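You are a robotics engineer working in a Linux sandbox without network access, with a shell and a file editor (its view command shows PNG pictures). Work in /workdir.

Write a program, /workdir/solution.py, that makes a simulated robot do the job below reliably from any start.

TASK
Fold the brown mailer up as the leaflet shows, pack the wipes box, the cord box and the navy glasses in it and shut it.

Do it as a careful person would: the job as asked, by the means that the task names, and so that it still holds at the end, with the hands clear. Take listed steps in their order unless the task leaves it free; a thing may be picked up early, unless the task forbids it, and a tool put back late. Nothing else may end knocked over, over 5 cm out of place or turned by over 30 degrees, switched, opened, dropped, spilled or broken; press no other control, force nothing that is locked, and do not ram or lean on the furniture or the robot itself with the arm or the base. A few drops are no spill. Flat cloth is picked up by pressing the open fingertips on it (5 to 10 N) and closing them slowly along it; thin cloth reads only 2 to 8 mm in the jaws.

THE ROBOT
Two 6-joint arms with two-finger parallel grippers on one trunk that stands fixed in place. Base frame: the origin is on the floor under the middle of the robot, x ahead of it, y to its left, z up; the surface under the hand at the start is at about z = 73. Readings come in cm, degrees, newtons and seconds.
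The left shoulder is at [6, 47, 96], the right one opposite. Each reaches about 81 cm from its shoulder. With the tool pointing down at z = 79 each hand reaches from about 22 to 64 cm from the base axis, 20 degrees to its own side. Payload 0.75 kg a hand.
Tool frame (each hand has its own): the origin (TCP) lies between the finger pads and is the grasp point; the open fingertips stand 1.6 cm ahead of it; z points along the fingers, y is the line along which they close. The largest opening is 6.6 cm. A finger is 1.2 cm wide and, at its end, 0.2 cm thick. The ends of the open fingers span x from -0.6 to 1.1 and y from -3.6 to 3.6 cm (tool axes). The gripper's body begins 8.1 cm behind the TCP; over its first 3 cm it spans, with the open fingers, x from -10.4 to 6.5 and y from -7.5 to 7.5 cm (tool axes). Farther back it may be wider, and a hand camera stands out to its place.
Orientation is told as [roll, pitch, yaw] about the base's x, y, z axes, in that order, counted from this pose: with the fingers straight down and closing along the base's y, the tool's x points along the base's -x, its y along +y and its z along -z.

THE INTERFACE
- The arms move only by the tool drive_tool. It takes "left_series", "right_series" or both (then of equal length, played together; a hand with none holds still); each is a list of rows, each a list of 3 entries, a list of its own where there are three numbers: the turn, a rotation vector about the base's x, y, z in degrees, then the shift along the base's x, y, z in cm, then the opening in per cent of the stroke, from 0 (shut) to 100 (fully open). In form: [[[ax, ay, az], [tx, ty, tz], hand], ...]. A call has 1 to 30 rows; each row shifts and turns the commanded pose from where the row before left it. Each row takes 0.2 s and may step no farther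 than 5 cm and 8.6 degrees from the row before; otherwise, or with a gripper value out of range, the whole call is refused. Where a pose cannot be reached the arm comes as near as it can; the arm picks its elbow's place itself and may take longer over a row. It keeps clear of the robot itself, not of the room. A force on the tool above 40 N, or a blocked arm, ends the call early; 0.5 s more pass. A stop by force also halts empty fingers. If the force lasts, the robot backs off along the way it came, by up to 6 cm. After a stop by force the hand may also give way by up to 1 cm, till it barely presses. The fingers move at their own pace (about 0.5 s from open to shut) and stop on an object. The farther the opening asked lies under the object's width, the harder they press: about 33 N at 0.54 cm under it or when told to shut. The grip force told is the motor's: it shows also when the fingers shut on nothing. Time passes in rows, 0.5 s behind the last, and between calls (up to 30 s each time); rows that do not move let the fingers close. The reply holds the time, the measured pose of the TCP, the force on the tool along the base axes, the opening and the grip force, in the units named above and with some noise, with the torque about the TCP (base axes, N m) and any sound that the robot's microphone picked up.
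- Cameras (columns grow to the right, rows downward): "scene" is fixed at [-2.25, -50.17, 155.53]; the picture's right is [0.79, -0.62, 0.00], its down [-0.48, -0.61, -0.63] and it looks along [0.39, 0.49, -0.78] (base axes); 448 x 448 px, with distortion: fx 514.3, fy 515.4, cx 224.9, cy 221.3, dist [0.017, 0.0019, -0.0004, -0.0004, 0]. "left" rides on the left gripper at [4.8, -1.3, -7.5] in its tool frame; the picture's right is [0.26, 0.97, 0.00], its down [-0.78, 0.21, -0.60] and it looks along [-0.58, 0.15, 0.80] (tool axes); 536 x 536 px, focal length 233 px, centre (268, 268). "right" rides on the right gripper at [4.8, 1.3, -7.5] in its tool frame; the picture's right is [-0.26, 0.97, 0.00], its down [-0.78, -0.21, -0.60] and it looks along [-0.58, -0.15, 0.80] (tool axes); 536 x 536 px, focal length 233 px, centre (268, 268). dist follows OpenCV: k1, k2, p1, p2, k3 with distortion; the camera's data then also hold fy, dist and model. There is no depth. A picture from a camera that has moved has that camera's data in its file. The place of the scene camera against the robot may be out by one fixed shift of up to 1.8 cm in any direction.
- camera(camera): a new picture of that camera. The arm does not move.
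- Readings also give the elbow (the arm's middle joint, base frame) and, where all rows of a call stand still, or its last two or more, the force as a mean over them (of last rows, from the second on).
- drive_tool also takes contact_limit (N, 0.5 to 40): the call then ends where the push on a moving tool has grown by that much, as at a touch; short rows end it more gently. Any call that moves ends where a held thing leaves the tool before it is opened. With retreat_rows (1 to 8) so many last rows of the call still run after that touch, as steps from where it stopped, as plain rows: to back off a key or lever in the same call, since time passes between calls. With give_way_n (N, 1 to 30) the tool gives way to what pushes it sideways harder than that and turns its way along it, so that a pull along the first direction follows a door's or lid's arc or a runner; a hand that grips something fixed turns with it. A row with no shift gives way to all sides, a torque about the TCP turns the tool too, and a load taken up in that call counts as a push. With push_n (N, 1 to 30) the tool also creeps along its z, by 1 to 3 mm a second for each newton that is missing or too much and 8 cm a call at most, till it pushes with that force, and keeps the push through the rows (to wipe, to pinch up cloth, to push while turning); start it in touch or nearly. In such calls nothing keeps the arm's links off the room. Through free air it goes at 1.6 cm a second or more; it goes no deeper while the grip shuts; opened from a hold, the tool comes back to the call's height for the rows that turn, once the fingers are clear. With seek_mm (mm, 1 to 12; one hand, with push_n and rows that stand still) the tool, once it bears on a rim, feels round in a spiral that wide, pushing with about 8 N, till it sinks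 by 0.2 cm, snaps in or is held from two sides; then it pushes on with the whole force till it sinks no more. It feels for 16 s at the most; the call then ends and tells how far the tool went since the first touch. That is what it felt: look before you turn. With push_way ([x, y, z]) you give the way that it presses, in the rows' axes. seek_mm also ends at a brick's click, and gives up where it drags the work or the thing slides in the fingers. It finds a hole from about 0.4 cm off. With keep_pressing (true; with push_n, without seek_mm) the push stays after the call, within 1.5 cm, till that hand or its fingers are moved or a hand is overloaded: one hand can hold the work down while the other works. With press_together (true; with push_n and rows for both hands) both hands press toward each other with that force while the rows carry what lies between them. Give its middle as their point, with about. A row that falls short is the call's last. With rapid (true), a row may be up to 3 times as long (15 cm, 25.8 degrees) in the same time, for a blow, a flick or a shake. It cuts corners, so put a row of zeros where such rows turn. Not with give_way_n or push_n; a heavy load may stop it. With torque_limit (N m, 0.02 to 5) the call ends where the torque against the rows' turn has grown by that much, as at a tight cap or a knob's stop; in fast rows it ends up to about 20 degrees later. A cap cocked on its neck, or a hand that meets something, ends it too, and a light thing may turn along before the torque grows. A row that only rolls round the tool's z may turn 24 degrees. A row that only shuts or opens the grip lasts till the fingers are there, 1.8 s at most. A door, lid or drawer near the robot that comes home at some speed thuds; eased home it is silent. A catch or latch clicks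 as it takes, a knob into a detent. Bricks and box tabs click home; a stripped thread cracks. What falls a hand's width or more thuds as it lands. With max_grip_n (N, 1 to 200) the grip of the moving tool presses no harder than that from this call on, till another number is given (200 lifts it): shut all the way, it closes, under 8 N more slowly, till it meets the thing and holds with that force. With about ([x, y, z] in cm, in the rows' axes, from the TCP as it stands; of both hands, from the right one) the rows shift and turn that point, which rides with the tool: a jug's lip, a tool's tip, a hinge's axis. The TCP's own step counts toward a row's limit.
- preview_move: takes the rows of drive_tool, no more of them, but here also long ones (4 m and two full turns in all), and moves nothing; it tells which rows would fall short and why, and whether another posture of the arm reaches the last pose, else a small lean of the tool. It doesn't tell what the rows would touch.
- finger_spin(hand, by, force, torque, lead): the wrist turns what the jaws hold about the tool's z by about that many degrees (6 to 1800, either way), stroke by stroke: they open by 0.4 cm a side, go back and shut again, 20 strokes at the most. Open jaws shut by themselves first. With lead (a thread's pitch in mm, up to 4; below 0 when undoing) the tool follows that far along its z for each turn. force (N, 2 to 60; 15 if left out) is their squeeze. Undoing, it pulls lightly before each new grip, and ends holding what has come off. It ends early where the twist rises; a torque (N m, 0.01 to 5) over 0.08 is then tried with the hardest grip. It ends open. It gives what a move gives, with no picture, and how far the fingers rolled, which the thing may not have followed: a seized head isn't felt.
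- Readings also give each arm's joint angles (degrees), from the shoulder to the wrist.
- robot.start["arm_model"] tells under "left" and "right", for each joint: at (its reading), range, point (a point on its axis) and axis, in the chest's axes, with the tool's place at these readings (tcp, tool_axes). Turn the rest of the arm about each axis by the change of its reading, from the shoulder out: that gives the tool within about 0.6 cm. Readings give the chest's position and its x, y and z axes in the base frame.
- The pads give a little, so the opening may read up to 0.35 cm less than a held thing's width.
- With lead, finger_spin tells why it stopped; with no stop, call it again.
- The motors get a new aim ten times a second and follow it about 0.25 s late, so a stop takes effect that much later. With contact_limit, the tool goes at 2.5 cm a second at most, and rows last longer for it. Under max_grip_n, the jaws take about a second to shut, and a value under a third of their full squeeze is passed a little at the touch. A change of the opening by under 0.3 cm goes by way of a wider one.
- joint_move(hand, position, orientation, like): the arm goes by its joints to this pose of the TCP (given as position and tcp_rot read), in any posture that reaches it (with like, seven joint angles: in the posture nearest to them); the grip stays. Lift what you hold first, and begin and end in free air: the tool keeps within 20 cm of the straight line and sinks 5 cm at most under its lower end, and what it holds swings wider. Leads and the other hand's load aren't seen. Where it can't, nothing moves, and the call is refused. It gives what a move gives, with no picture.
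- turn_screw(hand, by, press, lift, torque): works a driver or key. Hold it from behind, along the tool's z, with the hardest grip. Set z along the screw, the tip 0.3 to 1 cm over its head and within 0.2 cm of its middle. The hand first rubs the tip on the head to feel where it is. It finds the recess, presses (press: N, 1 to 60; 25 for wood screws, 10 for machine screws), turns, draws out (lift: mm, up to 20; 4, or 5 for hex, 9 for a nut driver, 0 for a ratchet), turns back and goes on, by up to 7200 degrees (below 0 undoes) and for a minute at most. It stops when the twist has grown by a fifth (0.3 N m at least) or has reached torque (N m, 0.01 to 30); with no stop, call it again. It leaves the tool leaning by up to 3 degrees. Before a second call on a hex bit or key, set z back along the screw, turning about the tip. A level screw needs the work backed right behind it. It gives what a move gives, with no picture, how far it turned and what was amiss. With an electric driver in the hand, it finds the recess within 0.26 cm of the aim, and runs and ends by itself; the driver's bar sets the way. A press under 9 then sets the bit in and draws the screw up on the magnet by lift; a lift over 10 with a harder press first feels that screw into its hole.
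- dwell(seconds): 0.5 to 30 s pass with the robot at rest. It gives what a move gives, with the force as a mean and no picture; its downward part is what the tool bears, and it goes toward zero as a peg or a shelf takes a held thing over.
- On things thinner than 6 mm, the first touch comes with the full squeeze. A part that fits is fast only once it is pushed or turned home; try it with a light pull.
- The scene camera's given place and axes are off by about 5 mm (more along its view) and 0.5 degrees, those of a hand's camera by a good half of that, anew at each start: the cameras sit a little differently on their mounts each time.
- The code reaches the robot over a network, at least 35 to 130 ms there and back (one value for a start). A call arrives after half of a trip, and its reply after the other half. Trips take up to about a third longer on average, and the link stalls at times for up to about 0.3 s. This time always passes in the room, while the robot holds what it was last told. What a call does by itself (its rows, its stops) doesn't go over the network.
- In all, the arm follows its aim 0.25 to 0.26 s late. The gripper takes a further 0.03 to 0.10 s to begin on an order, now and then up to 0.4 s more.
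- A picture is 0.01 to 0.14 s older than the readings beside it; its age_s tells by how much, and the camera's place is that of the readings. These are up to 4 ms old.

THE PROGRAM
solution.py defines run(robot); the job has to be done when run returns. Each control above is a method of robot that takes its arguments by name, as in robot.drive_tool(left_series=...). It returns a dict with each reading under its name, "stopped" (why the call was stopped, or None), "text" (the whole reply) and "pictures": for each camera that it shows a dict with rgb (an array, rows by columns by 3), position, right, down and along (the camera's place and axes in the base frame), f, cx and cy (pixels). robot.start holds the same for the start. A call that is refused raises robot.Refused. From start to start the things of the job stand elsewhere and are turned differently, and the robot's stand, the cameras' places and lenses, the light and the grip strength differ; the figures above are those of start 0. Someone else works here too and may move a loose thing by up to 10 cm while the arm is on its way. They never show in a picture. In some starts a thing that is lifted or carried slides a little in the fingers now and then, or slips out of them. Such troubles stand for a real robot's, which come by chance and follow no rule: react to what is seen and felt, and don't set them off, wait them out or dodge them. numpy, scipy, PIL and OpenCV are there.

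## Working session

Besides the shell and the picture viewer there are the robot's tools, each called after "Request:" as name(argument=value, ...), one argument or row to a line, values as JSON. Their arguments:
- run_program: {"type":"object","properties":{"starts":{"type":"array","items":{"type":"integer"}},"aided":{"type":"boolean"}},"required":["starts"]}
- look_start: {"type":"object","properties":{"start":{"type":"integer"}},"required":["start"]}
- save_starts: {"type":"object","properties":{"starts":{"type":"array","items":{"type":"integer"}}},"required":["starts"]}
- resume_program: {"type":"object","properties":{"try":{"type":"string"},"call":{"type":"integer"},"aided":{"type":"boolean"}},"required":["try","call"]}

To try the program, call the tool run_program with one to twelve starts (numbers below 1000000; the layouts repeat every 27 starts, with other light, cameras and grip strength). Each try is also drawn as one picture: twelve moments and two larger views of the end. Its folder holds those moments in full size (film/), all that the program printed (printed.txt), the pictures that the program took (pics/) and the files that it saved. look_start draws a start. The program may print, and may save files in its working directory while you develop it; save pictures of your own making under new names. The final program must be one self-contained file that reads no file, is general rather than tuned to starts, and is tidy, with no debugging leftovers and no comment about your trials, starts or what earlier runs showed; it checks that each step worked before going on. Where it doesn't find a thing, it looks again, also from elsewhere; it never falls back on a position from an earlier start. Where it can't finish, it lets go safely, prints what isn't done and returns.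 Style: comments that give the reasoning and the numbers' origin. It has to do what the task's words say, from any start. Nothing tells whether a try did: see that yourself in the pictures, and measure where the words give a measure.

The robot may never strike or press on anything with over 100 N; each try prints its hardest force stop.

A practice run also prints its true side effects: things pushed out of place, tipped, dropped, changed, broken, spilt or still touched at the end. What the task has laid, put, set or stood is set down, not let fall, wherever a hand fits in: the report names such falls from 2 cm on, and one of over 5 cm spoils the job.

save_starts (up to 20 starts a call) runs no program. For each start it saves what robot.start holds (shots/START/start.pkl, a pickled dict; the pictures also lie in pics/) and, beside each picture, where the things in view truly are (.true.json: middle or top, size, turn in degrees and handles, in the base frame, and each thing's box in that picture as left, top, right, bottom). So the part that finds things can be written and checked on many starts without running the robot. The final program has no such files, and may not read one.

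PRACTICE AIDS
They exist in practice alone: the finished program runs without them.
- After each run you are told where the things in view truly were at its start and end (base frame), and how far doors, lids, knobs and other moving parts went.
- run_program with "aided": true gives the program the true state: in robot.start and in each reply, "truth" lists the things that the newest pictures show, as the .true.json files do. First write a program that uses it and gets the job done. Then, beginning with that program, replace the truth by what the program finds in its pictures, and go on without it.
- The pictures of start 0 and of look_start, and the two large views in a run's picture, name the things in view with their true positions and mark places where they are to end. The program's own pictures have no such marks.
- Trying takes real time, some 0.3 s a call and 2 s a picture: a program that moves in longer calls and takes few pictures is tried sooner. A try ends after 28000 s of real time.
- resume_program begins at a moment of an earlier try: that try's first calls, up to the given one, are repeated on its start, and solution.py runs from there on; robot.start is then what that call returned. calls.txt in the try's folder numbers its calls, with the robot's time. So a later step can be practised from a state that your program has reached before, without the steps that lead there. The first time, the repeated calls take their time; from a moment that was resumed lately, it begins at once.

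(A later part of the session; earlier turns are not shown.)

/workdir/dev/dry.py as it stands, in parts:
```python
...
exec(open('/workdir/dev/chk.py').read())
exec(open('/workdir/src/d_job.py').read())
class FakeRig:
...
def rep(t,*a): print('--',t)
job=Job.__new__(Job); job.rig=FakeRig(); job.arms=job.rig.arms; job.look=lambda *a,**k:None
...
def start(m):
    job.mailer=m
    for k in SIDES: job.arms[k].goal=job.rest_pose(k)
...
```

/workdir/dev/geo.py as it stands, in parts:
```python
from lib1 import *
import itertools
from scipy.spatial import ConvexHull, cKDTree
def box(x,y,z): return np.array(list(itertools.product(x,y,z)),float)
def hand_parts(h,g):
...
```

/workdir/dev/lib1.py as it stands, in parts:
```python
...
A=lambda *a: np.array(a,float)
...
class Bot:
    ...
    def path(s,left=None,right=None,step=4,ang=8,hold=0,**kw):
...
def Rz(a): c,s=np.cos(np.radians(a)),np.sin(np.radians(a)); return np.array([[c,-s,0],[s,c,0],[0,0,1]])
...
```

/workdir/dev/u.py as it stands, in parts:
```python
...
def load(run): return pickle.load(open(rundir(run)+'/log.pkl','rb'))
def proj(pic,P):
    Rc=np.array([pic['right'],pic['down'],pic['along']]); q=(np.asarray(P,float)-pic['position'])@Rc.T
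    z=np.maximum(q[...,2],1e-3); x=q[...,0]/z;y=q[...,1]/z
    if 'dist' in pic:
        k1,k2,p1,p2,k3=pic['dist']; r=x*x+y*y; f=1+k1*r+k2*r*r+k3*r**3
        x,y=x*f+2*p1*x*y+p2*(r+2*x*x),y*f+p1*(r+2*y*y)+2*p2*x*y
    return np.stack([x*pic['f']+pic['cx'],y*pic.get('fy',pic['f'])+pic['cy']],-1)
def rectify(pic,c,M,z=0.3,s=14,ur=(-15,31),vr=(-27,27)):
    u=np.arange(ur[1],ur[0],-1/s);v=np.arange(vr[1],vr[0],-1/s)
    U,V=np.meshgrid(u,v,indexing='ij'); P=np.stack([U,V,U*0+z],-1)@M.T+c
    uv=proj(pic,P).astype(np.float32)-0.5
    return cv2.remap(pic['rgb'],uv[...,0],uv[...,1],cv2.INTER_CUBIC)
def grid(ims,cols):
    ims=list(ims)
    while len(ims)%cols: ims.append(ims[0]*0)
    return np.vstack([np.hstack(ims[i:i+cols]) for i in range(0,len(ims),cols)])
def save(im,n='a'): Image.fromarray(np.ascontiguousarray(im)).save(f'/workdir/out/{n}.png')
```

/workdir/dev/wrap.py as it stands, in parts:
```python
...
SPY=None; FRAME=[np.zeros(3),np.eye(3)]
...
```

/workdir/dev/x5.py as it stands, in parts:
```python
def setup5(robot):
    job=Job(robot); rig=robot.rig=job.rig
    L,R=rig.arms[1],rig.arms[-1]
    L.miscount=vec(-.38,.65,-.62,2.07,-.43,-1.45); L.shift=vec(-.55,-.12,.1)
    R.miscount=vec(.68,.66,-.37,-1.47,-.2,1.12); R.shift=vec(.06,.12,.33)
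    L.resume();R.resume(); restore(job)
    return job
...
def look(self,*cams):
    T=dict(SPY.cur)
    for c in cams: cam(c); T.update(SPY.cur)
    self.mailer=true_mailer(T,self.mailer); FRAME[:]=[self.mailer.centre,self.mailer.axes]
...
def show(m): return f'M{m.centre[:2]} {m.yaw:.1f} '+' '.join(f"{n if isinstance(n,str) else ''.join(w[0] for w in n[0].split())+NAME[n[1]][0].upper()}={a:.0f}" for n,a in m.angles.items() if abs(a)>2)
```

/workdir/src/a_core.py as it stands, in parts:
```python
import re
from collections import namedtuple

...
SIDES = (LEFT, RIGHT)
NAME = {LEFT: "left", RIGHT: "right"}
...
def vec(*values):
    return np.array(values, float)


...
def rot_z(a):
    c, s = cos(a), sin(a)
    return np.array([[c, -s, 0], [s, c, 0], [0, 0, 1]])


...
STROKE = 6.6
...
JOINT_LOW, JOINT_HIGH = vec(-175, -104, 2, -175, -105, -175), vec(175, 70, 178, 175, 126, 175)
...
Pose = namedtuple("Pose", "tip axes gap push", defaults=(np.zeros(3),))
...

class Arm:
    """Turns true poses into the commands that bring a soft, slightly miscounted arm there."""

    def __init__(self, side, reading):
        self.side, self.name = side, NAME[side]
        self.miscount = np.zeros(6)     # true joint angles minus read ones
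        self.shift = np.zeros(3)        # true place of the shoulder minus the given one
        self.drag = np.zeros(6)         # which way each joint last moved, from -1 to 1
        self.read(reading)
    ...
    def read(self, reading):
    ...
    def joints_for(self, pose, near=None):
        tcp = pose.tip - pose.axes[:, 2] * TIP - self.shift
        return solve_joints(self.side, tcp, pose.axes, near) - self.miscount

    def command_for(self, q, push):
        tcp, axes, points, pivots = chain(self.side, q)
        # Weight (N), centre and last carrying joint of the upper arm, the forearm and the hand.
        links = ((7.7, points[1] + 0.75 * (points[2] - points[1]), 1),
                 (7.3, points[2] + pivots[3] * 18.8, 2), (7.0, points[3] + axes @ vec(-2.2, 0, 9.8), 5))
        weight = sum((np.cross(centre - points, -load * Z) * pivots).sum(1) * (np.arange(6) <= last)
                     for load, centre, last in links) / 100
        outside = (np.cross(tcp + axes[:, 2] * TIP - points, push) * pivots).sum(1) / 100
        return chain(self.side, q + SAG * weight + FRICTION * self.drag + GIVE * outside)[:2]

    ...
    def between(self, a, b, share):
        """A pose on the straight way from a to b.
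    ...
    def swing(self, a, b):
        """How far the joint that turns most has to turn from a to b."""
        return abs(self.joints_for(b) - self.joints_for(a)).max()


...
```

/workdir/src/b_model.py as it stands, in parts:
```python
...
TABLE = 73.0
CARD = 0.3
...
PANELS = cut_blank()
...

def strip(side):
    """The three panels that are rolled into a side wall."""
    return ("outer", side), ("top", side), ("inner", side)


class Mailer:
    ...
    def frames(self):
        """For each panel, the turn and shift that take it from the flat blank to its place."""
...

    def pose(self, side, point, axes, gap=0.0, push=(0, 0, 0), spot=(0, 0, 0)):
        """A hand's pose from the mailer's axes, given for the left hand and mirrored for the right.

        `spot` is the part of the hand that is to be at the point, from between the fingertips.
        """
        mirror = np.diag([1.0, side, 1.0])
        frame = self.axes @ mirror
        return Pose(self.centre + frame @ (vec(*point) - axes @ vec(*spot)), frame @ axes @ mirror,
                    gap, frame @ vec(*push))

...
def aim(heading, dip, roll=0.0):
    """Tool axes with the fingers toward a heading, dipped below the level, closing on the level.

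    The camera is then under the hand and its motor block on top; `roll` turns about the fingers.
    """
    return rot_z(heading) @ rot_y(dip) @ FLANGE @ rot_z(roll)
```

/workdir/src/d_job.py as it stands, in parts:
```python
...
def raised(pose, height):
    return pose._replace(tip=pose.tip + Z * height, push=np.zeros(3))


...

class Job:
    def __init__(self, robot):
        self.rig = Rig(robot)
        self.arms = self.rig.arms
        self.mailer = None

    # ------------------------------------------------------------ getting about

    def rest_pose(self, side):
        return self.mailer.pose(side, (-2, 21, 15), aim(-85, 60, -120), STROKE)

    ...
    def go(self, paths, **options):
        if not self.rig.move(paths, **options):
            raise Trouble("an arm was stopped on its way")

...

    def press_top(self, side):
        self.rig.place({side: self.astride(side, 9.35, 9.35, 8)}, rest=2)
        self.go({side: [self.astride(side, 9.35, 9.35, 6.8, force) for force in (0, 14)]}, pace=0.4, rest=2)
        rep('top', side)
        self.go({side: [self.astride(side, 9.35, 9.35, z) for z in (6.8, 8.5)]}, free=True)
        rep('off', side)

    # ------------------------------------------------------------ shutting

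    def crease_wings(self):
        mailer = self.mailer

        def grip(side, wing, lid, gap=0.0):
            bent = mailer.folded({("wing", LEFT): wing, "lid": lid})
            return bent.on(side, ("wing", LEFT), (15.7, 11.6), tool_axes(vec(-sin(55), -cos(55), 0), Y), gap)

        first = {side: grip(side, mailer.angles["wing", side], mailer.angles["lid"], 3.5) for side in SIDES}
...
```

Request:
resume_program(
  try="054_start5",
  call=290,
  aided=true,
)

```text
start 5: the program ran to its end; ended at 624 s after 7 calls; force stops 0; side effects: order box right dust is still touched; picture: runs/056_start5/film.png
truly, at the start (base frame, cm): brown mailer middle [33.8, 1.3, 73.1], turned -87.0 degrees; wipes box middle [56.7, -19.9, 73.8], turned 136.0 degrees; brown mailer inside top [34.2, 1.4, 73.3], turned -87.0 degrees; cord box middle [57.9, 21.3, 73.8], turned 0.0 degrees; navy glasses middle [33.9, -26.8, 74.3], turned -11.0 degrees; brown mailer left outer wall middle [33.1, 14.3, 73.1], turned to -0.0 degrees (shut 90.0, open 0.0); brown mailer left back ear middle [41.3, 13.5, 73.1], turned to 0.0 degrees (shut 90.0, open 0.0); brown mailer left wall top middle [32.9, 17.8, 73.1], turned to -0.0 degrees (shut 90.0, open 0.0); brown mailer back wall middle [42.1, 1.8, 73.1], turned to -0.0 degrees (shut 90.0, open 0.0); brown mailer left front ear middle [25.0, 12.6, 73.1], turned to -0.0 degrees (shut 90.0, open 0.0); brown mailer front wall middle [25.5, 0.9, 73.1], turned to -0.0 degrees (shut 90.0, open 0.0); navy glasses right temple middle [33.5, -25.9, 73.8], turned to 87.6 degrees (shut 88.0, open 0.0); brown mailer left inner wall middle [32.7, 21.2, 73.1], turned to -0.0 degrees (shut 90.0, open 0.0); navy glasses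 left temple middle [34.5, -26.0, 73.2], turned to 85.0 degrees (shut 85.0, open 0.0); brown mailer left lid wing middle [49.6, 13.2, 73.1], turned to 0.0 degrees (shut 90.0, open 0.0); orange sunglasses middle [39.6, -44.9, 73.9], turned -87.0 degrees
truly, at the end (base frame, cm): brown mailer middle [26.3, 1.8, 73.1], turned -90.0 degrees; wipes box middle [56.7, -19.9, 73.8], turned 136.0 degrees; cord box middle [57.9, 21.3, 73.8], turned 0.0 degrees; navy glasses middle [33.6, -27.1, 74.3], turned -12.0 degrees; brown mailer left lid wing middle [27.9, 11.3, 83.8], turned to 69.0 degrees (shut 90.0, open 0.0); brown mailer right lid wing middle [28.2, -8.2, 83.8], turned to 57.3 degrees (shut 90.0, open 0.0); brown mailer left wall top middle [26.2, 11.3, 79.5], turned to 77.3 degrees (shut 90.0, open 0.0); brown mailer right back ear middle [29.1, -7.7, 76.1], turned to 89.5 degrees (shut 90.0, open 0.0); brown mailer right wall top middle [26.3, -7.8, 79.4], turned to 91.1 degrees (shut 90.0, open 0.0); brown mailer left inner wall middle [26.2, 10.9, 76.5], turned to 101.9 degrees (shut 90.0, open 0.0); brown mailer left outer wall middle [26.2, 11.6, 76.3], turned to 89.7 degrees (shut 90.0, open 0.0); brown mailer right outer wall middle [26.3, -8.1, 76.3], turned to 89.6 degrees (shut 90.0, open 0.0); brown mailer right inner wall middle [26.3, -7.4, 76.4], turned to 88.3 degrees (shut 90.0, open 0.0); brown mailer lid middle [30.0, 1.8, 84.3], turned to 13.0 degrees (shut 90.0, open 0.0); brown mailer back wall middle [31.3, 1.8, 76.3], turned to 91.2 degrees (shut 90.0, open 0.0); brown mailer right front ear middle [23.3, -7.8, 76.2], turned to 89.4 degrees (shut 90.0, open 0.0)
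truly, parts that move: brown mailer left outer wall turns from 90 (shut) to 0 (open) degrees: -0 at the start, -0 to 89.7 on the way, 89.7 at the end; brown mailer left back ear turns from 90 (shut) to 0 (open) degrees: 0 at the start, 0 to 89.5 on the way, 89.5 at the end; brown mailer left wall top turns from 90 (shut) to 0 (open) degrees: -0 at the start, -0 to 77.6 on the way, 77.3 at the end; brown mailer back wall turns from 90 (shut) to 0 (open) degrees: -0 at the start, -0 to 91.2 on the way, 91.2 at the end; brown mailer left front ear turns from 90 (shut) to 0 (open) degrees: -0 at the start, -0 to -0 on the way, -0 at the end; brown mailer front wall turns from 90 (shut) to 0 (open) degrees: -0 at the start, -0 to -0 on the way, -0 at the end; navy glasses right temple turns from 88 (shut) to 0 (open) degrees: 87.6 at the start, 87.6 to 87.6 on the way, 87.6 at the end; brown mailer left inner wall turns from 90 (shut) to 0 (open) degrees: -0 at the start, -0 to 101.9 on the way, 101.9 at the end
293 in: l p[ 6.78 6.53 13.96] e[0.02 0.07 0.22] F[-3. 3. 1.] g6.05 r p[ 6.93 -6.4 13.82] e[0.17 0.05 0.08] F[-4. -4. 0.] g6.0 | M[35.4, 2.1, 73.2] 2 t1 bw=87 lbe=89 liw=102 llw=102 lwt=78 l=-16 rbe=89 riw=88 rlw=100 rwt=91 tf=54
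294 0: l p[ 4.49 6.83 13.01] e[-0.34 0.38 -0.81] F[ 2. -0. -2.] g5.97 r p[ 4.67 -6.71 12.79] e[-0.16 -0.25 -1.04] F[3. 1. 0.] g6.0 | M[34.5, 1.9, 73.3] 3 t2 lbe=89 liw=102 llw=96 lwt=78 l=-10 rbe=89 riw=88 rlw=95 row=90 rwt=91 tf=54
295 22: l p[ 1.99 6.81 12.46] e[-0.22 0.36 -0.63] F[ 1. 0. -1.] g5.97 r p[ 2.31 -6.82 12.41] e[ 0.09 -0.37 -0.68] F[ 3. -1. 0.] g6.0 | M[33.9, 1.8, 73.1] 4 t0 lbe=90 liw=102 llw=94 lwt=78 l=8 rbe=89 riw=88 rlw=96 row=90 rwt=91 tf=54
296 down: l p[-0.83 6.63 10.24] e[-0.01 0.17 -0.11] F[1. 1. 3.] g5.97 r p[-0.64 -6.73 10.14] e[ 0.17 -0.27 -0.22] F[ 3. -0. -0.] g6.0 | M[33.9, 1.8, 73.2] 3 t0 lbe=90 liw=102 llw=94 low=90 lwt=77 l=38 rbe=90 riw=88 rlw=100 row=90 rwt=91
  # 297 ['left hand out of reach, approached as far as the arm can: row 9 (row 9: joint 4 at its end (1 is at the shoulder); short by 0.3 cm and 2.0 degrees)']
297 ABORT an arm was stopped on its way: l p[-1.7 9.41 8.26] e[0. 0. 0.] F[1. 0. 1.] g5.95 r p[-1.62 -9.31 7.95] e[ 0.1 -0.45 -0.27] F[ 1. -1. 1.] g5.97 | M[26.3, 1.8, 73.1] 0 t0 lbe=90 liw=102 llw=69 low=90 lwt=77 l=13 rbe=90 riw=88 rlw=57 row=90 rwt=91
```

```bash
cd /workdir
python3 - <<'P'
import json,glob,numpy as np
for s in range(27):
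    T={}
    for f in glob.glob(f'shots/{s}/pics/*.true.json')+glob.glob(f'shots/{s}/*.true.json'):
        d=json.load(open(f)); d=d if isinstance(d,list) else d.get('things',d)
        for q in d: T[q['name']]=q
    m=T['brown mailer']; o=f"{s:2d} M({m['centre'][0]:.0f},{m['centre'][1]:.0f},{(m['yaw']+270)%360-180:.0f})"
    for n in('wipes box','cord box','navy glasses'):
        q=T.get(n)
        if not q: o+=f' {n[0]}:-'; continue
        x,y=q['centre'][:2]; d=np.array([x-6,y-47*np.sign(y)]); a=(q['yaw']-np.degrees(np.arctan2(d[1],d[0]))+90)%180-90
        o+=f" {n[0]}({x:.0f},{y:.0f},{q['yaw']:.0f}) r{np.linalg.norm(d):.0f} a{a:.0f}"
    o+=' |'+' '.join(f"{n.split()[-1][:5]}({q['centre'][0]:.0f},{q['centre'][1]:.0f})" for n,q in T.items() if 'centre' in q and not any(k in n for k in('mailer','wipes','cord','navy','temple')))
    print(o)
print({n:q.get('size') for n,q in T.items() if 'mailer' not in n}); print(T['navy glasses'])
P
```

```text
 0 M(28,-7,11) w(60,-17,110) r62 a81 c(47,19,-152) r50 a62 n(35,-34,35) r31 a11 |
 1 M(32,7,-27) w(56,-20,22) r57 a-6 c(54,30,8) r51 a27 n(35,-21,-18) r39 a-60 |
 2 M(30,4,9) w(48,-18,-102) r51 a44 c(51,30,-49) r48 a-29 n(32,-28,28) r32 a-7 |
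 3 M(28,-13,33) w(52,-40,-166) r46 a6 c:- n(35,-41,-25) r29 a-37 |
 4 M(37,-13,39) w(61,-26,96) r59 a75 c(61,24,-169) r59 a34 n(37,-36,5) r33 a-14 |
 5 M(34,1,3) w(57,-20,136) r57 a-72 c(58,21,0) r58 a26 n(34,-27,-11) r34 a-47 |sungl(40,-45)
 6 M(33,8,-21) w(53,-19,24) r55 a-7 c(55,23,107) r54 a-47 n(29,-20,15) r35 a-35 |
 7 M(37,1,4) w(56,-18,157) r57 a-53 c(48,26,55) r47 a82 n(29,-31,6) r28 a-29 |
 8 M(30,-3,17) w(55,-20,40) r56 a11 c(47,28,165) r45 a10 n(40,-30,19) r38 a-8 |
 9 M(34,12,3) w(63,-22,90) r62 a66 c(46,36,-56) r42 a-41 n(47,-15,19) r52 a-19 |tin(31,-46)
10 M(37,8,13) w(51,-13,-22) r56 a-59 c(57,25,-134) r56 a69 n(36,-25,-1) r38 a-37 |
11 M(33,-5,-6) w(51,-30,26) r48 a6 c(65,11,89) r69 a-59 n(34,-35,31) r31 a8 |stick(31,-52)
12 M(35,1,24) w(52,-29,-30) r50 a-51 c(54,26,99) r52 a-57 n(32,-33,4) r29 a-25 |
13 M(31,-3,-27) w(66,-27,-81) r63 a81 c(54,21,-30) r55 a-1 n(44,-34,-17) r40 a-36 |
14 M(32,2,2) w(54,-19,-115) r56 a35 c(46,24,151) r46 a2 n(42,-29,-3) r40 a-30 |
15 M(30,-1,19) w(47,-26,-153) r46 a0 c(59,27,-87) r57 a-66 n(30,-26,-26) r31 a-67 |
16 M(31,5,-8) w(52,-21,-75) r53 a76 c(50,31,-130) r47 a70 n(30,-27,-22) r32 a-62 |
17 M(23,2,8) w(44,-27,149) r43 a-59 c(49,18,-164) r52 a50 n(28,-29,24) r28 a-15 |
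18 M(31,-5,25) w(57,-35,-42) r52 a-55 c(59,22,28) r58 a53 n(40,-38,-15) r36 a-30 |
19 M(36,0,31) w(62,-21,-98) r62 a57 c(54,32,-155) r50 a42 n(40,-29,27) r38 a-1 |
20 M(33,4,31) w(56,-20,2) r57 a-26 c(47,31,-144) r44 a57 n(31,-23,32) r35 a-11 |
21 M(27,-1,-17) w(54,-26,-55) r53 a-78 c(54,27,122) r52 a-36 n(31,-33,30) r29 a2 |
22 M(32,3,2) w(45,-19,71) r48 a36 c(54,28,144) r52 a-15 n(38,-29,-8) r36 a-38 |
23 M(36,4,26) w(56,-26,91) r55 a69 c(59,29,92) r56 a-69 n(30,-23,-26) r34 a-72 |
24 M(25,7,0) w(51,-16,146) r55 a-68 c(42,28,-29) r41 a-1 n(38,-18,19) r43 a-23 |
25 M(26,4,-24) w(47,-28,171) r45 a-34 c(53,22,-31) r53 a-3 n(31,-30,1) r30 a-33 |
26 M(33,-9,-5) w(58,-27,-100) r56 a59 c(52,14,41) r56 a77 n(42,-35,26) r38 a7 |tray(50,-55) sungl(35,-55)
{'wipes box': [7.5, 5.0, 1.6], 'cord box': [7.0, 4.5, 1.6], 'navy glasses': [13.7, 4.7, 1.6], 'navy glasses right temple': None, 'navy glasses left temple': None, 'blue tray': [18.0, 18.0, 3.5], 'orange sunglasses': [13.7, 3.6, 2.4]}
{'name': 'navy glasses', 'centre': [41.6, -34.7, 74.3], 'size': [13.7, 4.7, 1.6], 'yaw': 26.0, 'tilt': 5, 'foot_top_z': [72.9, 75.7], 'box': [1, 133, 75, 212]}
```

```bash
cd /workdir && python3 - <<'P'
import cv2,glob,numpy as np
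ims=[cv2.resize(cv2.imread(glob.glob(f'shots/{s}/pics/*scene.png')[0]),(250,250),interpolation=cv2.INTER_AREA) for s in range(27)]
for s,im in enumerate(ims): cv2.putText(im,str(s),(3,14),0,0.5,(0,255,255),1)
ims.append(ims[0]*0)
cv2.imwrite('out/m.png',np.vstack([np.hstack(ims[i:i+7]) for i in range(0,28,7)]))
P
cat dev/u.py dev/fit0.py dev/cal3.py dev/gen_cal.py
```

```text
import sys,glob,pickle,os
sys.path.insert(0,'/workdir/dev')
from lib1 import *
def rundir(run): return sorted(glob.glob('/workdir/runs/%03d_start%s'%(int(str(run).split('_')[0]),(str(run)+'_*').split('_')[1])))[0]
def load(run): return pickle.load(open(rundir(run)+'/log.pkl','rb'))
def proj(pic,P):
    Rc=np.array([pic['right'],pic['down'],pic['along']]); q=(np.asarray(P,float)-pic['position'])@Rc.T
    z=np.maximum(q[...,2],1e-3); x=q[...,0]/z;y=q[...,1]/z
    if 'dist' in pic:
        k1,k2,p1,p2,k3=pic['dist']; r=x*x+y*y; f=1+k1*r+k2*r*r+k3*r**3
        x,y=x*f+2*p1*x*y+p2*(r+2*x*x),y*f+p1*(r+2*y*y)+2*p2*x*y
    return np.stack([x*pic['f']+pic['cx'],y*pic.get('fy',pic['f'])+pic['cy']],-1)
def rectify(pic,c,M,z=0.3,s=14,ur=(-15,31),vr=(-27,27)):
    u=np.arange(ur[1],ur[0],-1/s);v=np.arange(vr[1],vr[0],-1/s)
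    U,V=np.meshgrid(u,v,indexing='ij'); P=np.stack([U,V,U*0+z],-1)@M.T+c
    uv=proj(pic,P).astype(np.float32)-0.5
    return cv2.remap(pic['rgb'],uv[...,0],uv[...,1],cv2.INTER_CUBIC)
def grid(ims,cols):
    ims=list(ims)
    while len(ims)%cols: ims.append(ims[0]*0)
    return np.vstack([np.hstack(ims[i:i+cols]) for i in range(0,len(ims),cols)])
def save(im,n='a'): Image.fromarray(np.ascontiguousarray(im)).save(f'/workdir/out/{n}.png')
from u import *
from scipy.optimize import least_squares
from scipy.ndimage import map_coordinates
half=[(-11.4,1.2),(-11.4,9.5),(-11.35,11.3),(-9.7,14.1),(-6,14.1),None,(-5.28,14.5),(-5.28,16.0),None,(-4.85,17),(-4.7,22.95),(-1.2,22.95),None,(1.2,22.95),(4.7,22.95),(4.85,17),None,(5.28,16.0),(5.28,14.5),None,(6,14.1),(9.7,14.1),(11.35,11.3),None,(12.35,10.9),(13.9,12.7),(15.9,13.95),(18.8,13.95),(20.9,8.8),None,(21.6,8.1),(25,8.1),None,(27.05,6),(27.05,0)]
def pts():
    P=[];N=[]
    for sg in(1,-1):
        for a,b in zip(half,half[1:]):
            if a is None or b is None: continue
            a=A(*a);b=A(*b);n=max(1,int(np.linalg.norm(b-a)/0.4)); t=unit(b-a)
            for i in range(n):
                p=a+(b-a)*(i+.5)/n; P.append([p[0],p[1]*sg,0.3]); N.append([-t[1],t[0]*sg,0])
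    return np.array(P),np.array(N)
P0,N0=pts()
def brown(rgb):
    f=cv2.GaussianBlur(rgb.astype(np.float32),(0,0),0.7)
    return f[...,0]-f[...,2], f.max(-1)
def moved(pic,x,about):
    R=Rot.from_rotvec(x[:3],degrees=True).as_matrix(); q=dict(pic)
    for k in('right','down','along'): q[k]=R@pic[k]
    q['position']=about+R@(pic['position']-about)+x[3:6]
    if len(x)>6: q['f']=pic['f']*(1+x[6]/100)
    return q
def fit(pic,c,M,about,nx=6):
    B,V=brown(pic['rgb']); P=P0@M.T+c; N=N0@M.T; x=np.zeros(nx)
    dark=cv2.dilate(cv2.morphologyEx((V<70).astype(np.uint8),cv2.MORPH_OPEN,np.ones((9,9))),np.ones((7,7)))
    for rad in(20,14,8,5,3,3):
        q=moved(pic,x,about); a=proj(q,P); T=np.cross(N,Z); t=proj(q,P+.1*T)-a; t/=np.linalg.norm(t,axis=1)[:,None]; n=np.c_[-t[:,1],t[:,0]]
        n*=np.sign(((proj(q,P+.1*N)-a)*n).sum(1))[:,None]
        s=np.arange(-rad-1,rad+1.01,.25); xy=a[:,None]+n[:,None]*s[None,:,None]-.5
        pr=np.mean([map_coordinates(B,[xy[...,1]+k*t[:,1:],xy[...,0]+k*t[:,:1]],order=1) for k in(-1,0,1)],0); g=pr[:,:-8]-pr[:,8:]; i=g.argmax(1); off=s[4:-4][i]
        e=a+n*off[:,None]
        ok=(g.max(1)>8)&(a>4).all(1)&(a<B.shape[0]-4).all(1)&(map_coordinates(dark,[e[:,1],e[:,0]],order=0)==0)
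        f=lambda x:np.r_[((proj(moved(pic,x,about),P[ok])-e[ok])*n[ok]).sum(1),x*0.05]
        r=least_squares(f,x,loss='cauchy',f_scale=rad/5); x=r.x
    return x,ok.sum(),np.median(abs(r.fun))
if __name__=='__main__':
    L=load(4); c,M=frame(L[0]['truth']); c=A(33.8,1.34,73); ims=[]
    for r in L:
        if r['kind']!='cam': last=r;continue
        for k,p in r['pictures'].items():
            if r['n']>17: continue
            ab=A(*last[k+'_position']) if k!='scene' else p['position']
            x,n,m=fit(p,c,M,ab); x7,_,m7=fit(p,c,M,ab,7)
            Rt=rpy2R(last[k+'_tcp_rot']) if k!='scene' else np.eye(3)
            print(r['n'],k,x,n,round(m,2),'tool',x[:3]@Rt,x[3:]@Rt,'| f',x7[6].round(2),round(m7,2))
            if r['n'] in(6,7,13,14):
                s=20;im=rectify(moved(p,x,ab),c,M,s=s,ur=(-13,29),vr=(-1,24) if k=='left' else (-24,1)).copy()
                if k=='right': im=im[:,::-1].copy()
                for q in P0: cv2.circle(im,(int((24-q[1])*s),int((29-q[0])*s)),1,(255,0,0),-1)
                ims.append(im)
    save(grid(ims,4))
from u import *
from fit0 import moved,P0
from scipy.optimize import least_squares
ex=lambda v:Rot.from_rotvec(v,degrees=True).as_matrix()
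rv=lambda R:Rot.from_matrix(R).as_rotvec(degrees=True)
D0=pickle.load(open('cal.pkl','rb')); runs=['8_5','8_32','8_22']
for h in H:
    D=[d for d in D0 if d['h']==h and d['m']<.35 and d['cnt']>100]
    for d in D: d['q']=ik(h,d['p'],d['R']); d['G']=gravity(h,d['q'])
    print(h,len(D),'cam in tool',np.mean([(d['pic']['position']-d['p'])@d['R'] for d in D],0),np.std([(d['pic']['position']-d['p'])@d['R'] for d in D],0),[np.mean([d['pic'][k]@d['R'] for d in D],0).round(4).tolist() for k in('right','down','along')])
    for name,pri in(('off+grav',(.01,.01,100,100)),('+base',(.01,.01,100,.05)),('+backlash',(.01,.01,.05,100)),('all',(.01,.01,.05,.05))):
        def f(x):
            o=[]
            for d in D:
                k=21+12*runs.index(d['run']); y=x[k:k+12]
                p,R=fk(h,d['q']+x[:6]+x[6:12]*d['G']+x[12:18]*np.tanh(d['G']/.05)+y[:6]); p=p+x[18:21]
                c=p+R@((d['pic']['position']-d['p'])@d['R']+y[9:12]); R=R@ex(y[6:9]); p=c-R@((d['pic']['position']-d['p'])@d['R'])
                e=rv(R@d['R'].T)-d['x'][:3]; tgt=d['pic']['position']+15*d['pic']['along']
                o.append(np.r_[e*.3,p-d['p']-d['x'][3:]+np.cross(np.radians(e),tgt-d['p'])])
            return np.concatenate(o+[x[:21]*np.repeat(pri,[6,6,6,3]),x[21:]*.2])
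        r=least_squares(f,np.zeros(57),loss='soft_l1',f_scale=.1)
        print(name,'res',np.median(abs(r.fun[:-57].reshape(-1,6)),0)*1.48/A(.3,.3,.3,1,1,1),r.x[:6],r.x[6:12],r.x[12:18],r.x[18:21])
    print(r.x[21:].reshape(3,-1))
from u import *
from geo import *
from fit0 import P0
rng=np.random.default_rng(1); F=Fr(A(33.8,1.3,73),np.eye(3))
CAM={'left':([4.8,-1.3,-7.5],[.26,.97,0],[-.78,.21,-.6],[-.58,.15,.8]),'right':([4.8,1.3,-7.5],[-.26,.97,0],[-.78,-.21,-.6],[-.58,-.15,.8])}
L=load(4); mask={h:cv2.erode((np.max([r['pictures'][h]['rgb'].max(-1) for r in L if h in r['pictures']],0)>95).astype(np.uint8),np.ones((9,9))) for h in H}
pickle.dump(mask,open('mask.pkl','wb'))
def camof(h,p,R): c=CAM[h]; return dict(position=p+R@c[0],right=R@unit(c[1]),down=R@unit(c[2]),along=R@unit(c[3]),f=233,cx=268,cy=268)
def pose(h):
    s=SIDE[h]
    while 1:
        tip=A(rng.uniform(-6,16),s*rng.uniform(2,24),rng.uniform(4,15)); z=sph(-s*rng.uniform(20,140),rng.uniform(35,95)); R=tool(z,-X)@Rz(rng.uniform(-180,180))
        p,R,_=F(tip,R); q=ik(h,p,R)
        if not np.isfinite(q).all() or q[1]>58 or q[2]<35 or abs(q[3])>120 or not 20<q[4]<110 or abs(q[5])>150: continue
        c,_=hand_cloud(h,p,R,100)
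        if slab_gap(c)<4 or c[:,2].min()<76.5 or c[:,0].max()>62: continue
        uv=proj(camof(h,p,R),P0+F.c); ok=(uv>5).all(1)&(uv<530).all(1); ok[ok]=mask[h][uv[ok,1].astype(int),uv[ok,0].astype(int)]>0
        if ok.sum()>150: return (p,R,100),q
out=[];prev=None
while len(out)<22:
    (l,ql),(r,qr)=pose('left'),pose('right')
    if prev is not None:
        while abs(ql-prev[2]).max()>100: l,ql=pose('left')
        while abs(qr-prev[3]).max()>100: r,qr=pose('right')
    elif max(abs(ql[3]),abs(qr[3]),abs(ql[5]),abs(qr[5]))>70: continue
    good=True
    for t in (1,.25,.5,.75) if prev else (1,):
        mid=lambda a,b:(a[0]+(b[0]-a[0])*t,Rot.from_rotvec(Rot.from_matrix(b[1]@a[1].T).as_rotvec()*t).as_matrix()@a[1],100)
        a,b=(mid(prev[0],l),mid(prev[1],r)) if prev else (l,r)
        if gap(a,b)[0]<5 or any(slab_gap(c)<3 or c[:,2].min()<76 for c in(hand_cloud('left',*a)[0],hand_cloud('right',*b)[0])) or min(ik('left',*a[:2])[4],ik('right',*b[:2])[4])<18: good=False;break
    if not good: continue
    prev=(l,r,ql,qr); out.append([np.r_[x[0],R2rpy(x[1])].round(1).tolist() for x in(l,r)])
open('e05.py','w').write('POSES='+repr(out)+'''
def main(b):
    rng=np.random.default_rng(0)
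    for i,(l,r) in enumerate(POSES):
        b.go(left=(l[:3],rpy2R(l[3:]),100),right=(r[:3],rpy2R(r[3:]),100))
        if i%4==0: b.go(left=(None,None,100),right=(None,None,100),hold=3)
        if i%4==1: b.go(left=(b.p['left']+rng.normal(size=3)*.7,None,100),right=(b.p['right']+rng.normal(size=3)*.7,None,100))
        b.cam('left','right')
    b.cam('scene')
''')
```

View /workdir/out/m.png

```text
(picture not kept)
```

```bash
cd /workdir && python3 - <<'P'
import sys; sys.path.insert(0,'dev')
from u import *
import json
ims=[]
for s in range(27):
    S=pickle.load(open(f'shots/{s}/start.pkl','rb'))
    for k,p in S['pictures'].items():
        f=glob.glob(f'shots/{s}/pics/*{k}.true.json')
        d=json.load(open(f[0])); d=d if isinstance(d,list) else d.get('things',d)
        for q in d:
            if q['name']=='navy glasses' and k!='scene' and min(q['box'][:2])>5 and max(q['box'][2:])<530 and q['box'][3]<330:
                ims.append(rectify(p,A(*q['centre'][:2],73),Rz(q['yaw']+90),z=1.9,s=22,ur=(-5,5),vr=(-9,9))); print(s,k,q)
save(grid(ims[:6],3),'m')
P
```

```text
Traceback (most recent call last):
  File "<stdin>", line 11, in <module>
KeyError: 'box'
```

View /workdir/out/m.png

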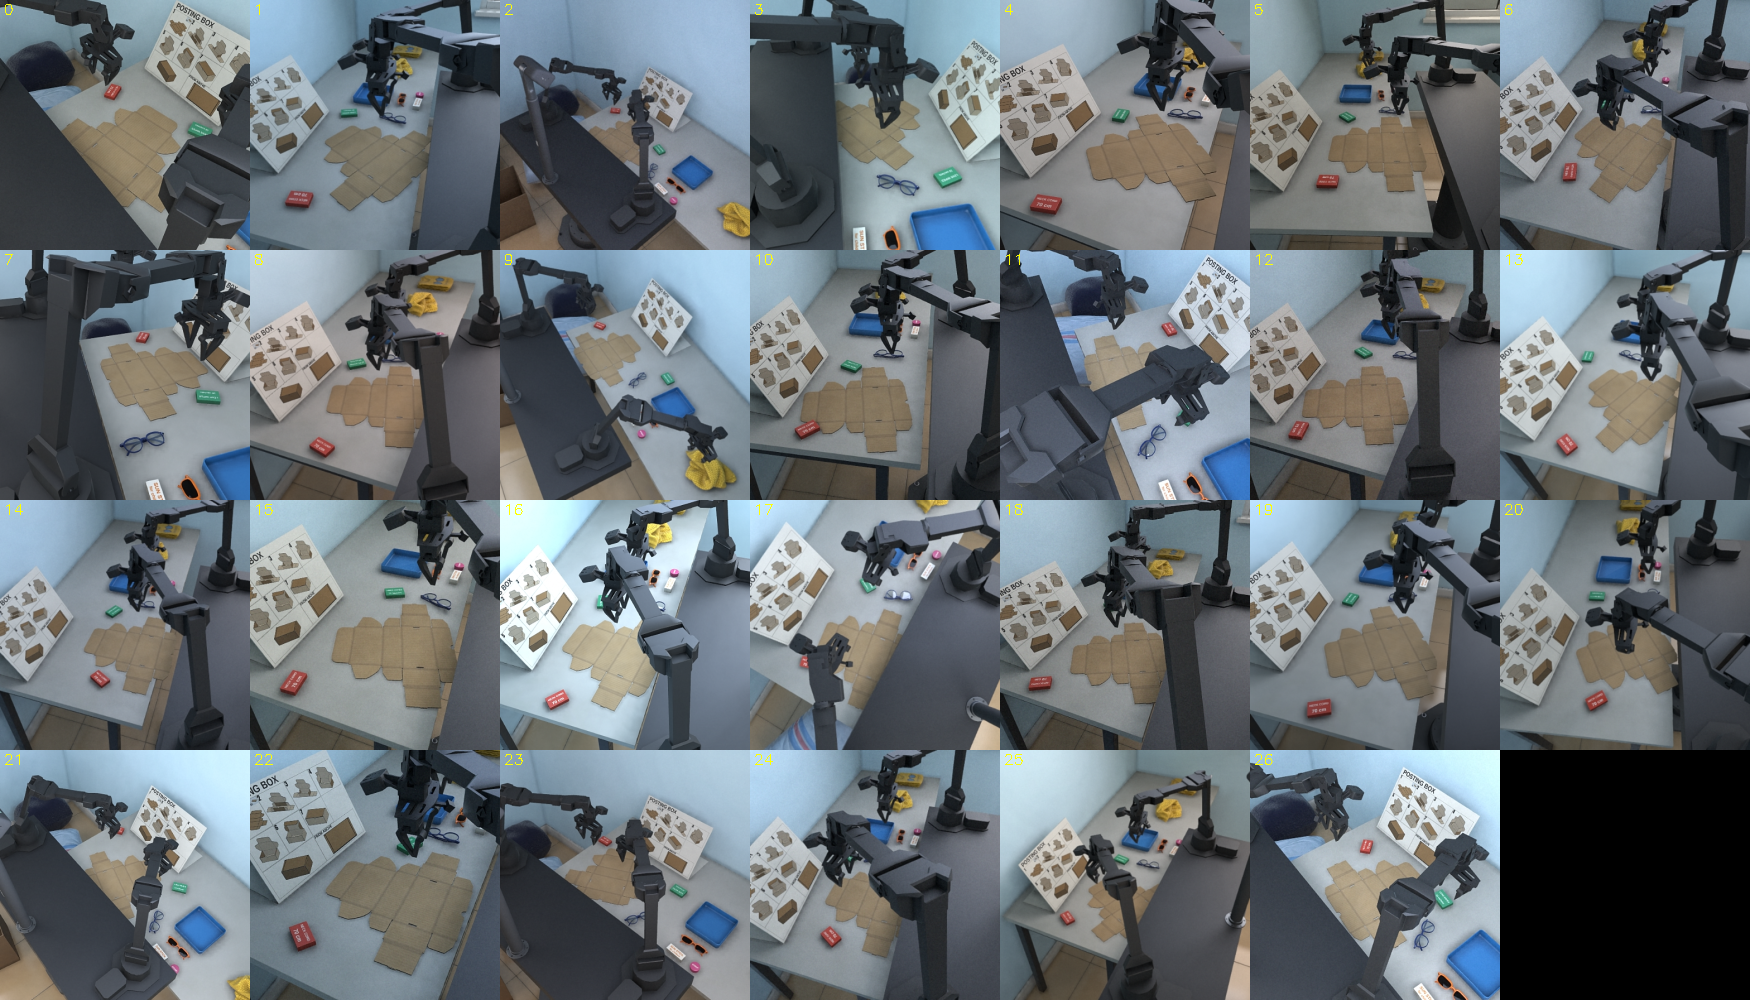

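```bash
cd /workdir && rm -f out/m.png && python3 - <<'P'
import sys; sys.path.insert(0,'dev')
from u import *
import json
ims=[]
for s in range(27):
    S=pickle.load(open(f'shots/{s}/start.pkl','rb'))
    for k,p in S['pictures'].items():
        f=glob.glob(f'shots/{s}/pics/*{k}.true.json')
        d=json.load(open(f[0])); d=d if isinstance(d,list) else d.get('things',d)
        for q in d:
            if q['name']=='navy glasses' and k!='scene' and 'box' in q and min(q['box'][:2])>5 and max(q['box'][2:])<530 and q['box'][3]<300:
                ims.append(rectify(p,A(*q['centre'][:2],73),Rz(q['yaw']+90),z=1.9,s=20,ur=(-6,6),vr=(-9,9)))
for run in('8_5','8_22'):
    L=load(run); q=[q for q in L[0]['truth'] if q['name']=='navy glasses'][0]; c=[]
    for r in L:
        p=(r.get('pictures') or {}).get('right')
        if p:
            uv=proj(p,q['centre'])
            if 60<uv[0]<470 and 50<uv[1]<260: c.append((np.linalg.norm(p['position']-A(*q['centre'])),r['n'],p))
    for _,_,p in sorted(c)[:2]: ims.append(rectify(p,A(*q['centre'][:2],73),Rz(q['yaw']+90),z=1.9,s=20,ur=(-6,6),vr=(-9,9)))
print(len(ims)); save(grid(ims[-6:],3),'m')
P
```

```text
26
```

View /workdir/out/m.png

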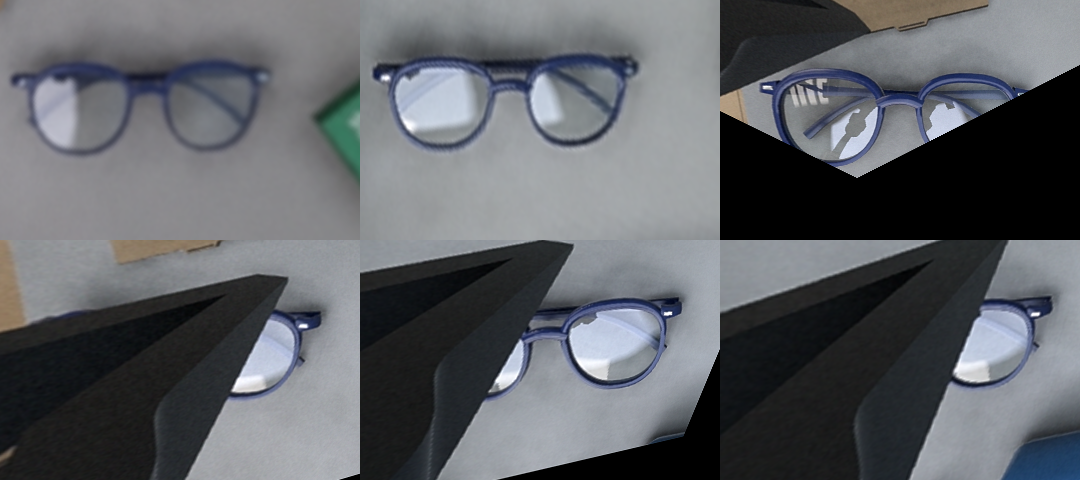

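```bash
cd /workdir && python3 - <<'P'
s=open('src/a_core.py').read()
s=s.replace("import re\n","import itertools\nimport re\n")
s=s.replace('''class Arm:''','''def hand_parts(side, pose):
    """The hand as convex pieces, each by its corners: fingers, rail, motor block, camera, wrist."""
    def block(x, y, z):
        return np.array(list(itertools.product(x, y, z)), float)

    half = pose.gap / 2
    # Distance behind the tip, half width and thickness of a finger, as the cameras show them.
    finger = np.vstack([block((-width, width), (half, half + thickness), (-back,))
                        for back, width, thickness in ((0, 0.55, 0.2), (4, 1.7, 2.1), (6.6, 2.7, 2.85), (9.3, 2.8, 2.85))])
    parts = (finger, finger * (1, -1, 1), block((-3, 3), (-7.5, 7.5), (-9.5, -13.6)),
             block((-10.8, -3), (-2.1, 2.1), (-10.6, -16.1)),
             block((3, 6.6), vec(-0.9, 0.9) - 1.3 * side, (-8.7, -11.1)), block((-3.2, 3), (-3, 3), (-13.6, -23.6)))
    return [part @ pose.axes.T + pose.tip for part in parts]


def hand_points(side, pose):
    """Points on the hand, about a centimetre apart."""
    share = np.linspace(0, 1, 8)[:, None, None, None]
    return np.vstack([(part[:, None] * share + part * (1 - share))[:, *np.triu_indices(len(part), 1)].reshape(-1, 3)
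                      for part in hand_parts(side, pose)])


class Arm:''')
s=s.replace('''    def command_for(self''','''    def slack(self, pose):
        """How many degrees the joints keep from their ends, and the wrist from its dead point."""
        q = self.joints_for(pose)
        return min((q - JOINT_LOW).min(), (JOINT_HIGH - q).min(), q[2] - 14, q[4] - 14)

    def command_for(self''')
open('src/a_core.py','w').write(s)
s=open('src/b_model.py').read()
s=s.replace('''    def pose(self, side, point''','''    def distance(self, points):
        """How near the nearest of the points comes to the card."""
        nearest = np.inf
        for name, (axes, origin) in self.frames().items():
            flat = (points - origin) @ axes
            nearest = min(nearest, np.hypot(np.maximum(beyond(name, flat), 0), flat[:, 2] - CARD / 2).min())
        return nearest - CARD / 2

    def pose(self, side, point''')
s=s.replace('''def strip(side):''','''def beyond(name, points):
    """How far points of the flat blank lie outside a panel; below zero within it."""
    outline = PANELS[name].outline
    edges = np.roll(outline, -1, 0) - outline
    normals = edges[:, ::-1] * (1, -1) / np.linalg.norm(edges, axis=1)[:, None]
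    return (points[..., :2] @ normals.T - (outline * normals).sum(1)).max(-1)


def strip(side):''')
s+='''

# ---------------------------------------------------------------- the things to pack

Thing = namedtuple("Thing", "name size")
WIPES = Thing("wipes box", (7.5, 5.0, 1.6))
CORD = Thing("cord box", (7.0, 4.5, 1.6))
GLASSES = Thing("navy glasses", (13.7, 4.7, 2.7))
THINGS = (WIPES, CORD, GLASSES)
Place = namedtuple("Place", "foot yaw")
'''
open('src/b_model.py','w').write(s)
s=open('src/d_job.py').read()
s=s.replace('''    # ------------------------------------------------------------ shutting
''','''    # ------------------------------------------------------------ packing

    def room(self, side, poses):
        """The least clearance of a hand from the mailer and the robot's deck along a path."""
        arm, least = self.arms[side], np.inf
        for a, b in zip(poses, poses[1:]):
            count = int(max(np.linalg.norm(b.tip - a.tip) / 3, arm.swing(a, b) / 15)) + 1
            for k in range(1, count + 1):
                pose = arm.between(a, b, k / count)
                points = hand_points(side, pose)
                least = min(least, self.mailer.distance(points), deck_distance(points), arm.slack(pose) / 2)
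                if least < 0:
                    return least
        return least

    def route(self, side, start, end):
        """The way between two poses that keeps clear best: straight, or round the side of the lid."""
        arm, ways = self.arms[side], [[start, end]]
        for v, z in itertools.product((22, 30), (11, 16)):
            hub = self.mailer.pose(side, (-3, v, z), start.axes).tip
            ways.append([start, start._replace(tip=hub), end._replace(tip=hub), end])
            wide = [pose._replace(tip=pose.tip + side * Y * np.clip(side * (hub - pose.tip)[1], 0, 12)) for pose in (start, end)]
            ways.append([start, wide[0], arm.between(start, end, 0.5)._replace(tip=hub), wide[1], end])
        rooms = []
        for way in ways:
            rooms.append(self.room(side, way))
            if rooms[-1] > 2:
                break
        return ways[int(np.argmax(rooms))][1:]

    def grips(self, thing, place):
        """Ways to take a thing, best first: the hand, its pose, and its axes on the thing."""
        found = []
        if thing is GLASSES:
            holds, point = [aim(0, 90, 0), aim(0, 90, 180)], vec(0, 0.4, 1.0)
        else:
            holds = [aim(heading, 70, roll) for heading in (0, 180) for roll in (0, 180)]
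            point = vec(0, 0, 0.55)
        for side, hold in itertools.product(SIDES, holds):
            pose = Pose(place.foot + rot_z(place.yaw) @ point, rot_z(place.yaw) @ hold, STROKE)
            room = self.room(side, [raised(pose, 9), pose])
            if room > 0.7:
                effort = self.arms[side].swing(self.rest_pose(side), pose) / 200 - side * place.foot[1] / 20
                found.append((effort - min(room, 3), side, pose, hold))
        return [grip[1:] for grip in sorted(found, key=lambda grip: grip[0])]

    def pack(self, thing):
        place = self.find(thing)
        side, pose, hold = self.grips(thing, place)[0]
        arm = self.arms[side]
        self.rig.place({side: self.route(side, arm.goal, raised(pose, 6))}, pace=4, within=0.3)
        self.look(NAME[side])
        self.rig.place({side: raised(pose, 2.5)})
        self.go({side: pose}, pace=1.0)
        rep('down', side)
        self.go({side: pose._replace(gap=0.0)}, rest=5, max_grip_n=8)
        rep('grip', side)
        width = arm.opening
        self.rig.carrying = True
        self.go({side: raised(arm.goal, 7)}, pace=1.5)
        rep('up', side)
        self.look(NAME[side])
        mailer = self.mailer
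        if thing is GLASSES:
            spots = [Place(mailer.centre + Z * (CARD + WIPES.size[2]), mailer.yaw + yaw) for yaw in (90, -90)]
        else:
            foot = mailer.centre + mailer.axes @ vec(0.3, 3.1 if thing is CORD else -3.1, CARD)
            spots = [Place(foot, mailer.yaw + (0 if hold[0, 2] > 0 else 180))]
        offset = (pose.tip - place.foot) @ rot_z(place.yaw)
        goal = max((Pose(spot.foot + rot_z(spot.yaw) @ offset, rot_z(spot.yaw) @ hold, 0.0) for spot in spots), key=arm.slack)
        over = goal._replace(tip=vec(*goal.tip[:2], TABLE + 9.5) - mailer.axes[:, 0] * 2)
        self.rig.place({side: self.route(side, arm.goal, over)}, within=0.5)
        self.rig.place({side: goal._replace(tip=vec(*goal.tip[:2], TABLE + 8.5))})
        self.look('left', 'right')
        self.go({side: [raised(goal, 1), goal._replace(push=-2 * Z)]}, pace=0.8)
        rep('set', side)
        self.rig.carrying = False
        free = goal._replace(gap=width + (2.4 if thing is GLASSES else 1.0))
        self.go({side: free}, rest=2, max_grip_n=200)
        self.go({side: [free._replace(tip=vec(*goal.tip[:2], TABLE + 8.5)), over._replace(gap=free.gap)]}, pace=1.5, free=True)
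        self.look('left', 'right')
        rep('off', side)
        self.go({side: self.route(side, arm.goal, self.rest_pose(side))}, pace=4, free=True)

    # ------------------------------------------------------------ shutting
''')
s=s.replace('''class Job:''','''def deck_distance(points):
    """The robot's deck ends at x = 17.6 and has its top at z = 83.3."""
    return np.maximum(points[:, 0] - 17.6, points[:, 2] - 83.3).min()


class Job:''')
open('src/d_job.py','w').write(s)
P
cat >> dev/x5.py <<'E'
def find(self,thing):
    q=SPY.seen[thing.name]; return Place(vec(*q['centre'][:2],73),q['yaw'])
Job.find=find
E
cat > dev/e34.py <<'E'
import time
def main(robot):
    self=job=setup5(robot); job.look('scene')
    for n,c,y in(('wipes box',(56.7,-19.9),136),('cord box',(57.9,21.3),0)): SPY.seen[n]=dict(centre=c,yaw=y)
    for t in THINGS:
        t0=time.process_time(); job.pack(t); print(SPY.seen[t.name],time.process_time()-t0)
    job.look('left','right','scene'); rep(show(job.mailer))
E
./mk e34 53 267; python3 dev/dry.py "
start(Mailer(35.6,1.9,5,{'back':87,'front':88,'lid':-16,**EARS(90),**SIDEW(90)}))
import time
for t,p in zip(THINGS,((56.7,-19.9,136),(57.9,21.3,0),(33.6,-27.1,-12))):
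  t0=time.time()
  for s,P,h in job.grips(t,Place(vec(p[0],p[1],73),p[2])): print(t.name,s,job.arms[s].joints_for(P),job.room(s,[job.rest_pose(s)]+job.route(s,job.rest_pose(s),raised(P,6))))
  print(time.time()-t0)
"
```

```text
wipes box -1 [ 35.4  58.1  57.5 -22.3  62.4  89.5] 3.7674038019620792
0.1280832290649414
cord box 1 [-30.   49.7  75.   15.8  38.9 -40.9] 2.3305524769611012
cord box 1 [-30.   49.7  75.   15.8  38.9 139.1] 2.626709357648599
0.7028689384460449
navy glasses -1 [ 36.2  24.8 122.2  -0.   33.   48.2] 9.710555187811089
navy glasses -1 [  36.2   24.8  122.2   -0.    33.  -131.8] 7.299999999999997
0.17559361457824707
```

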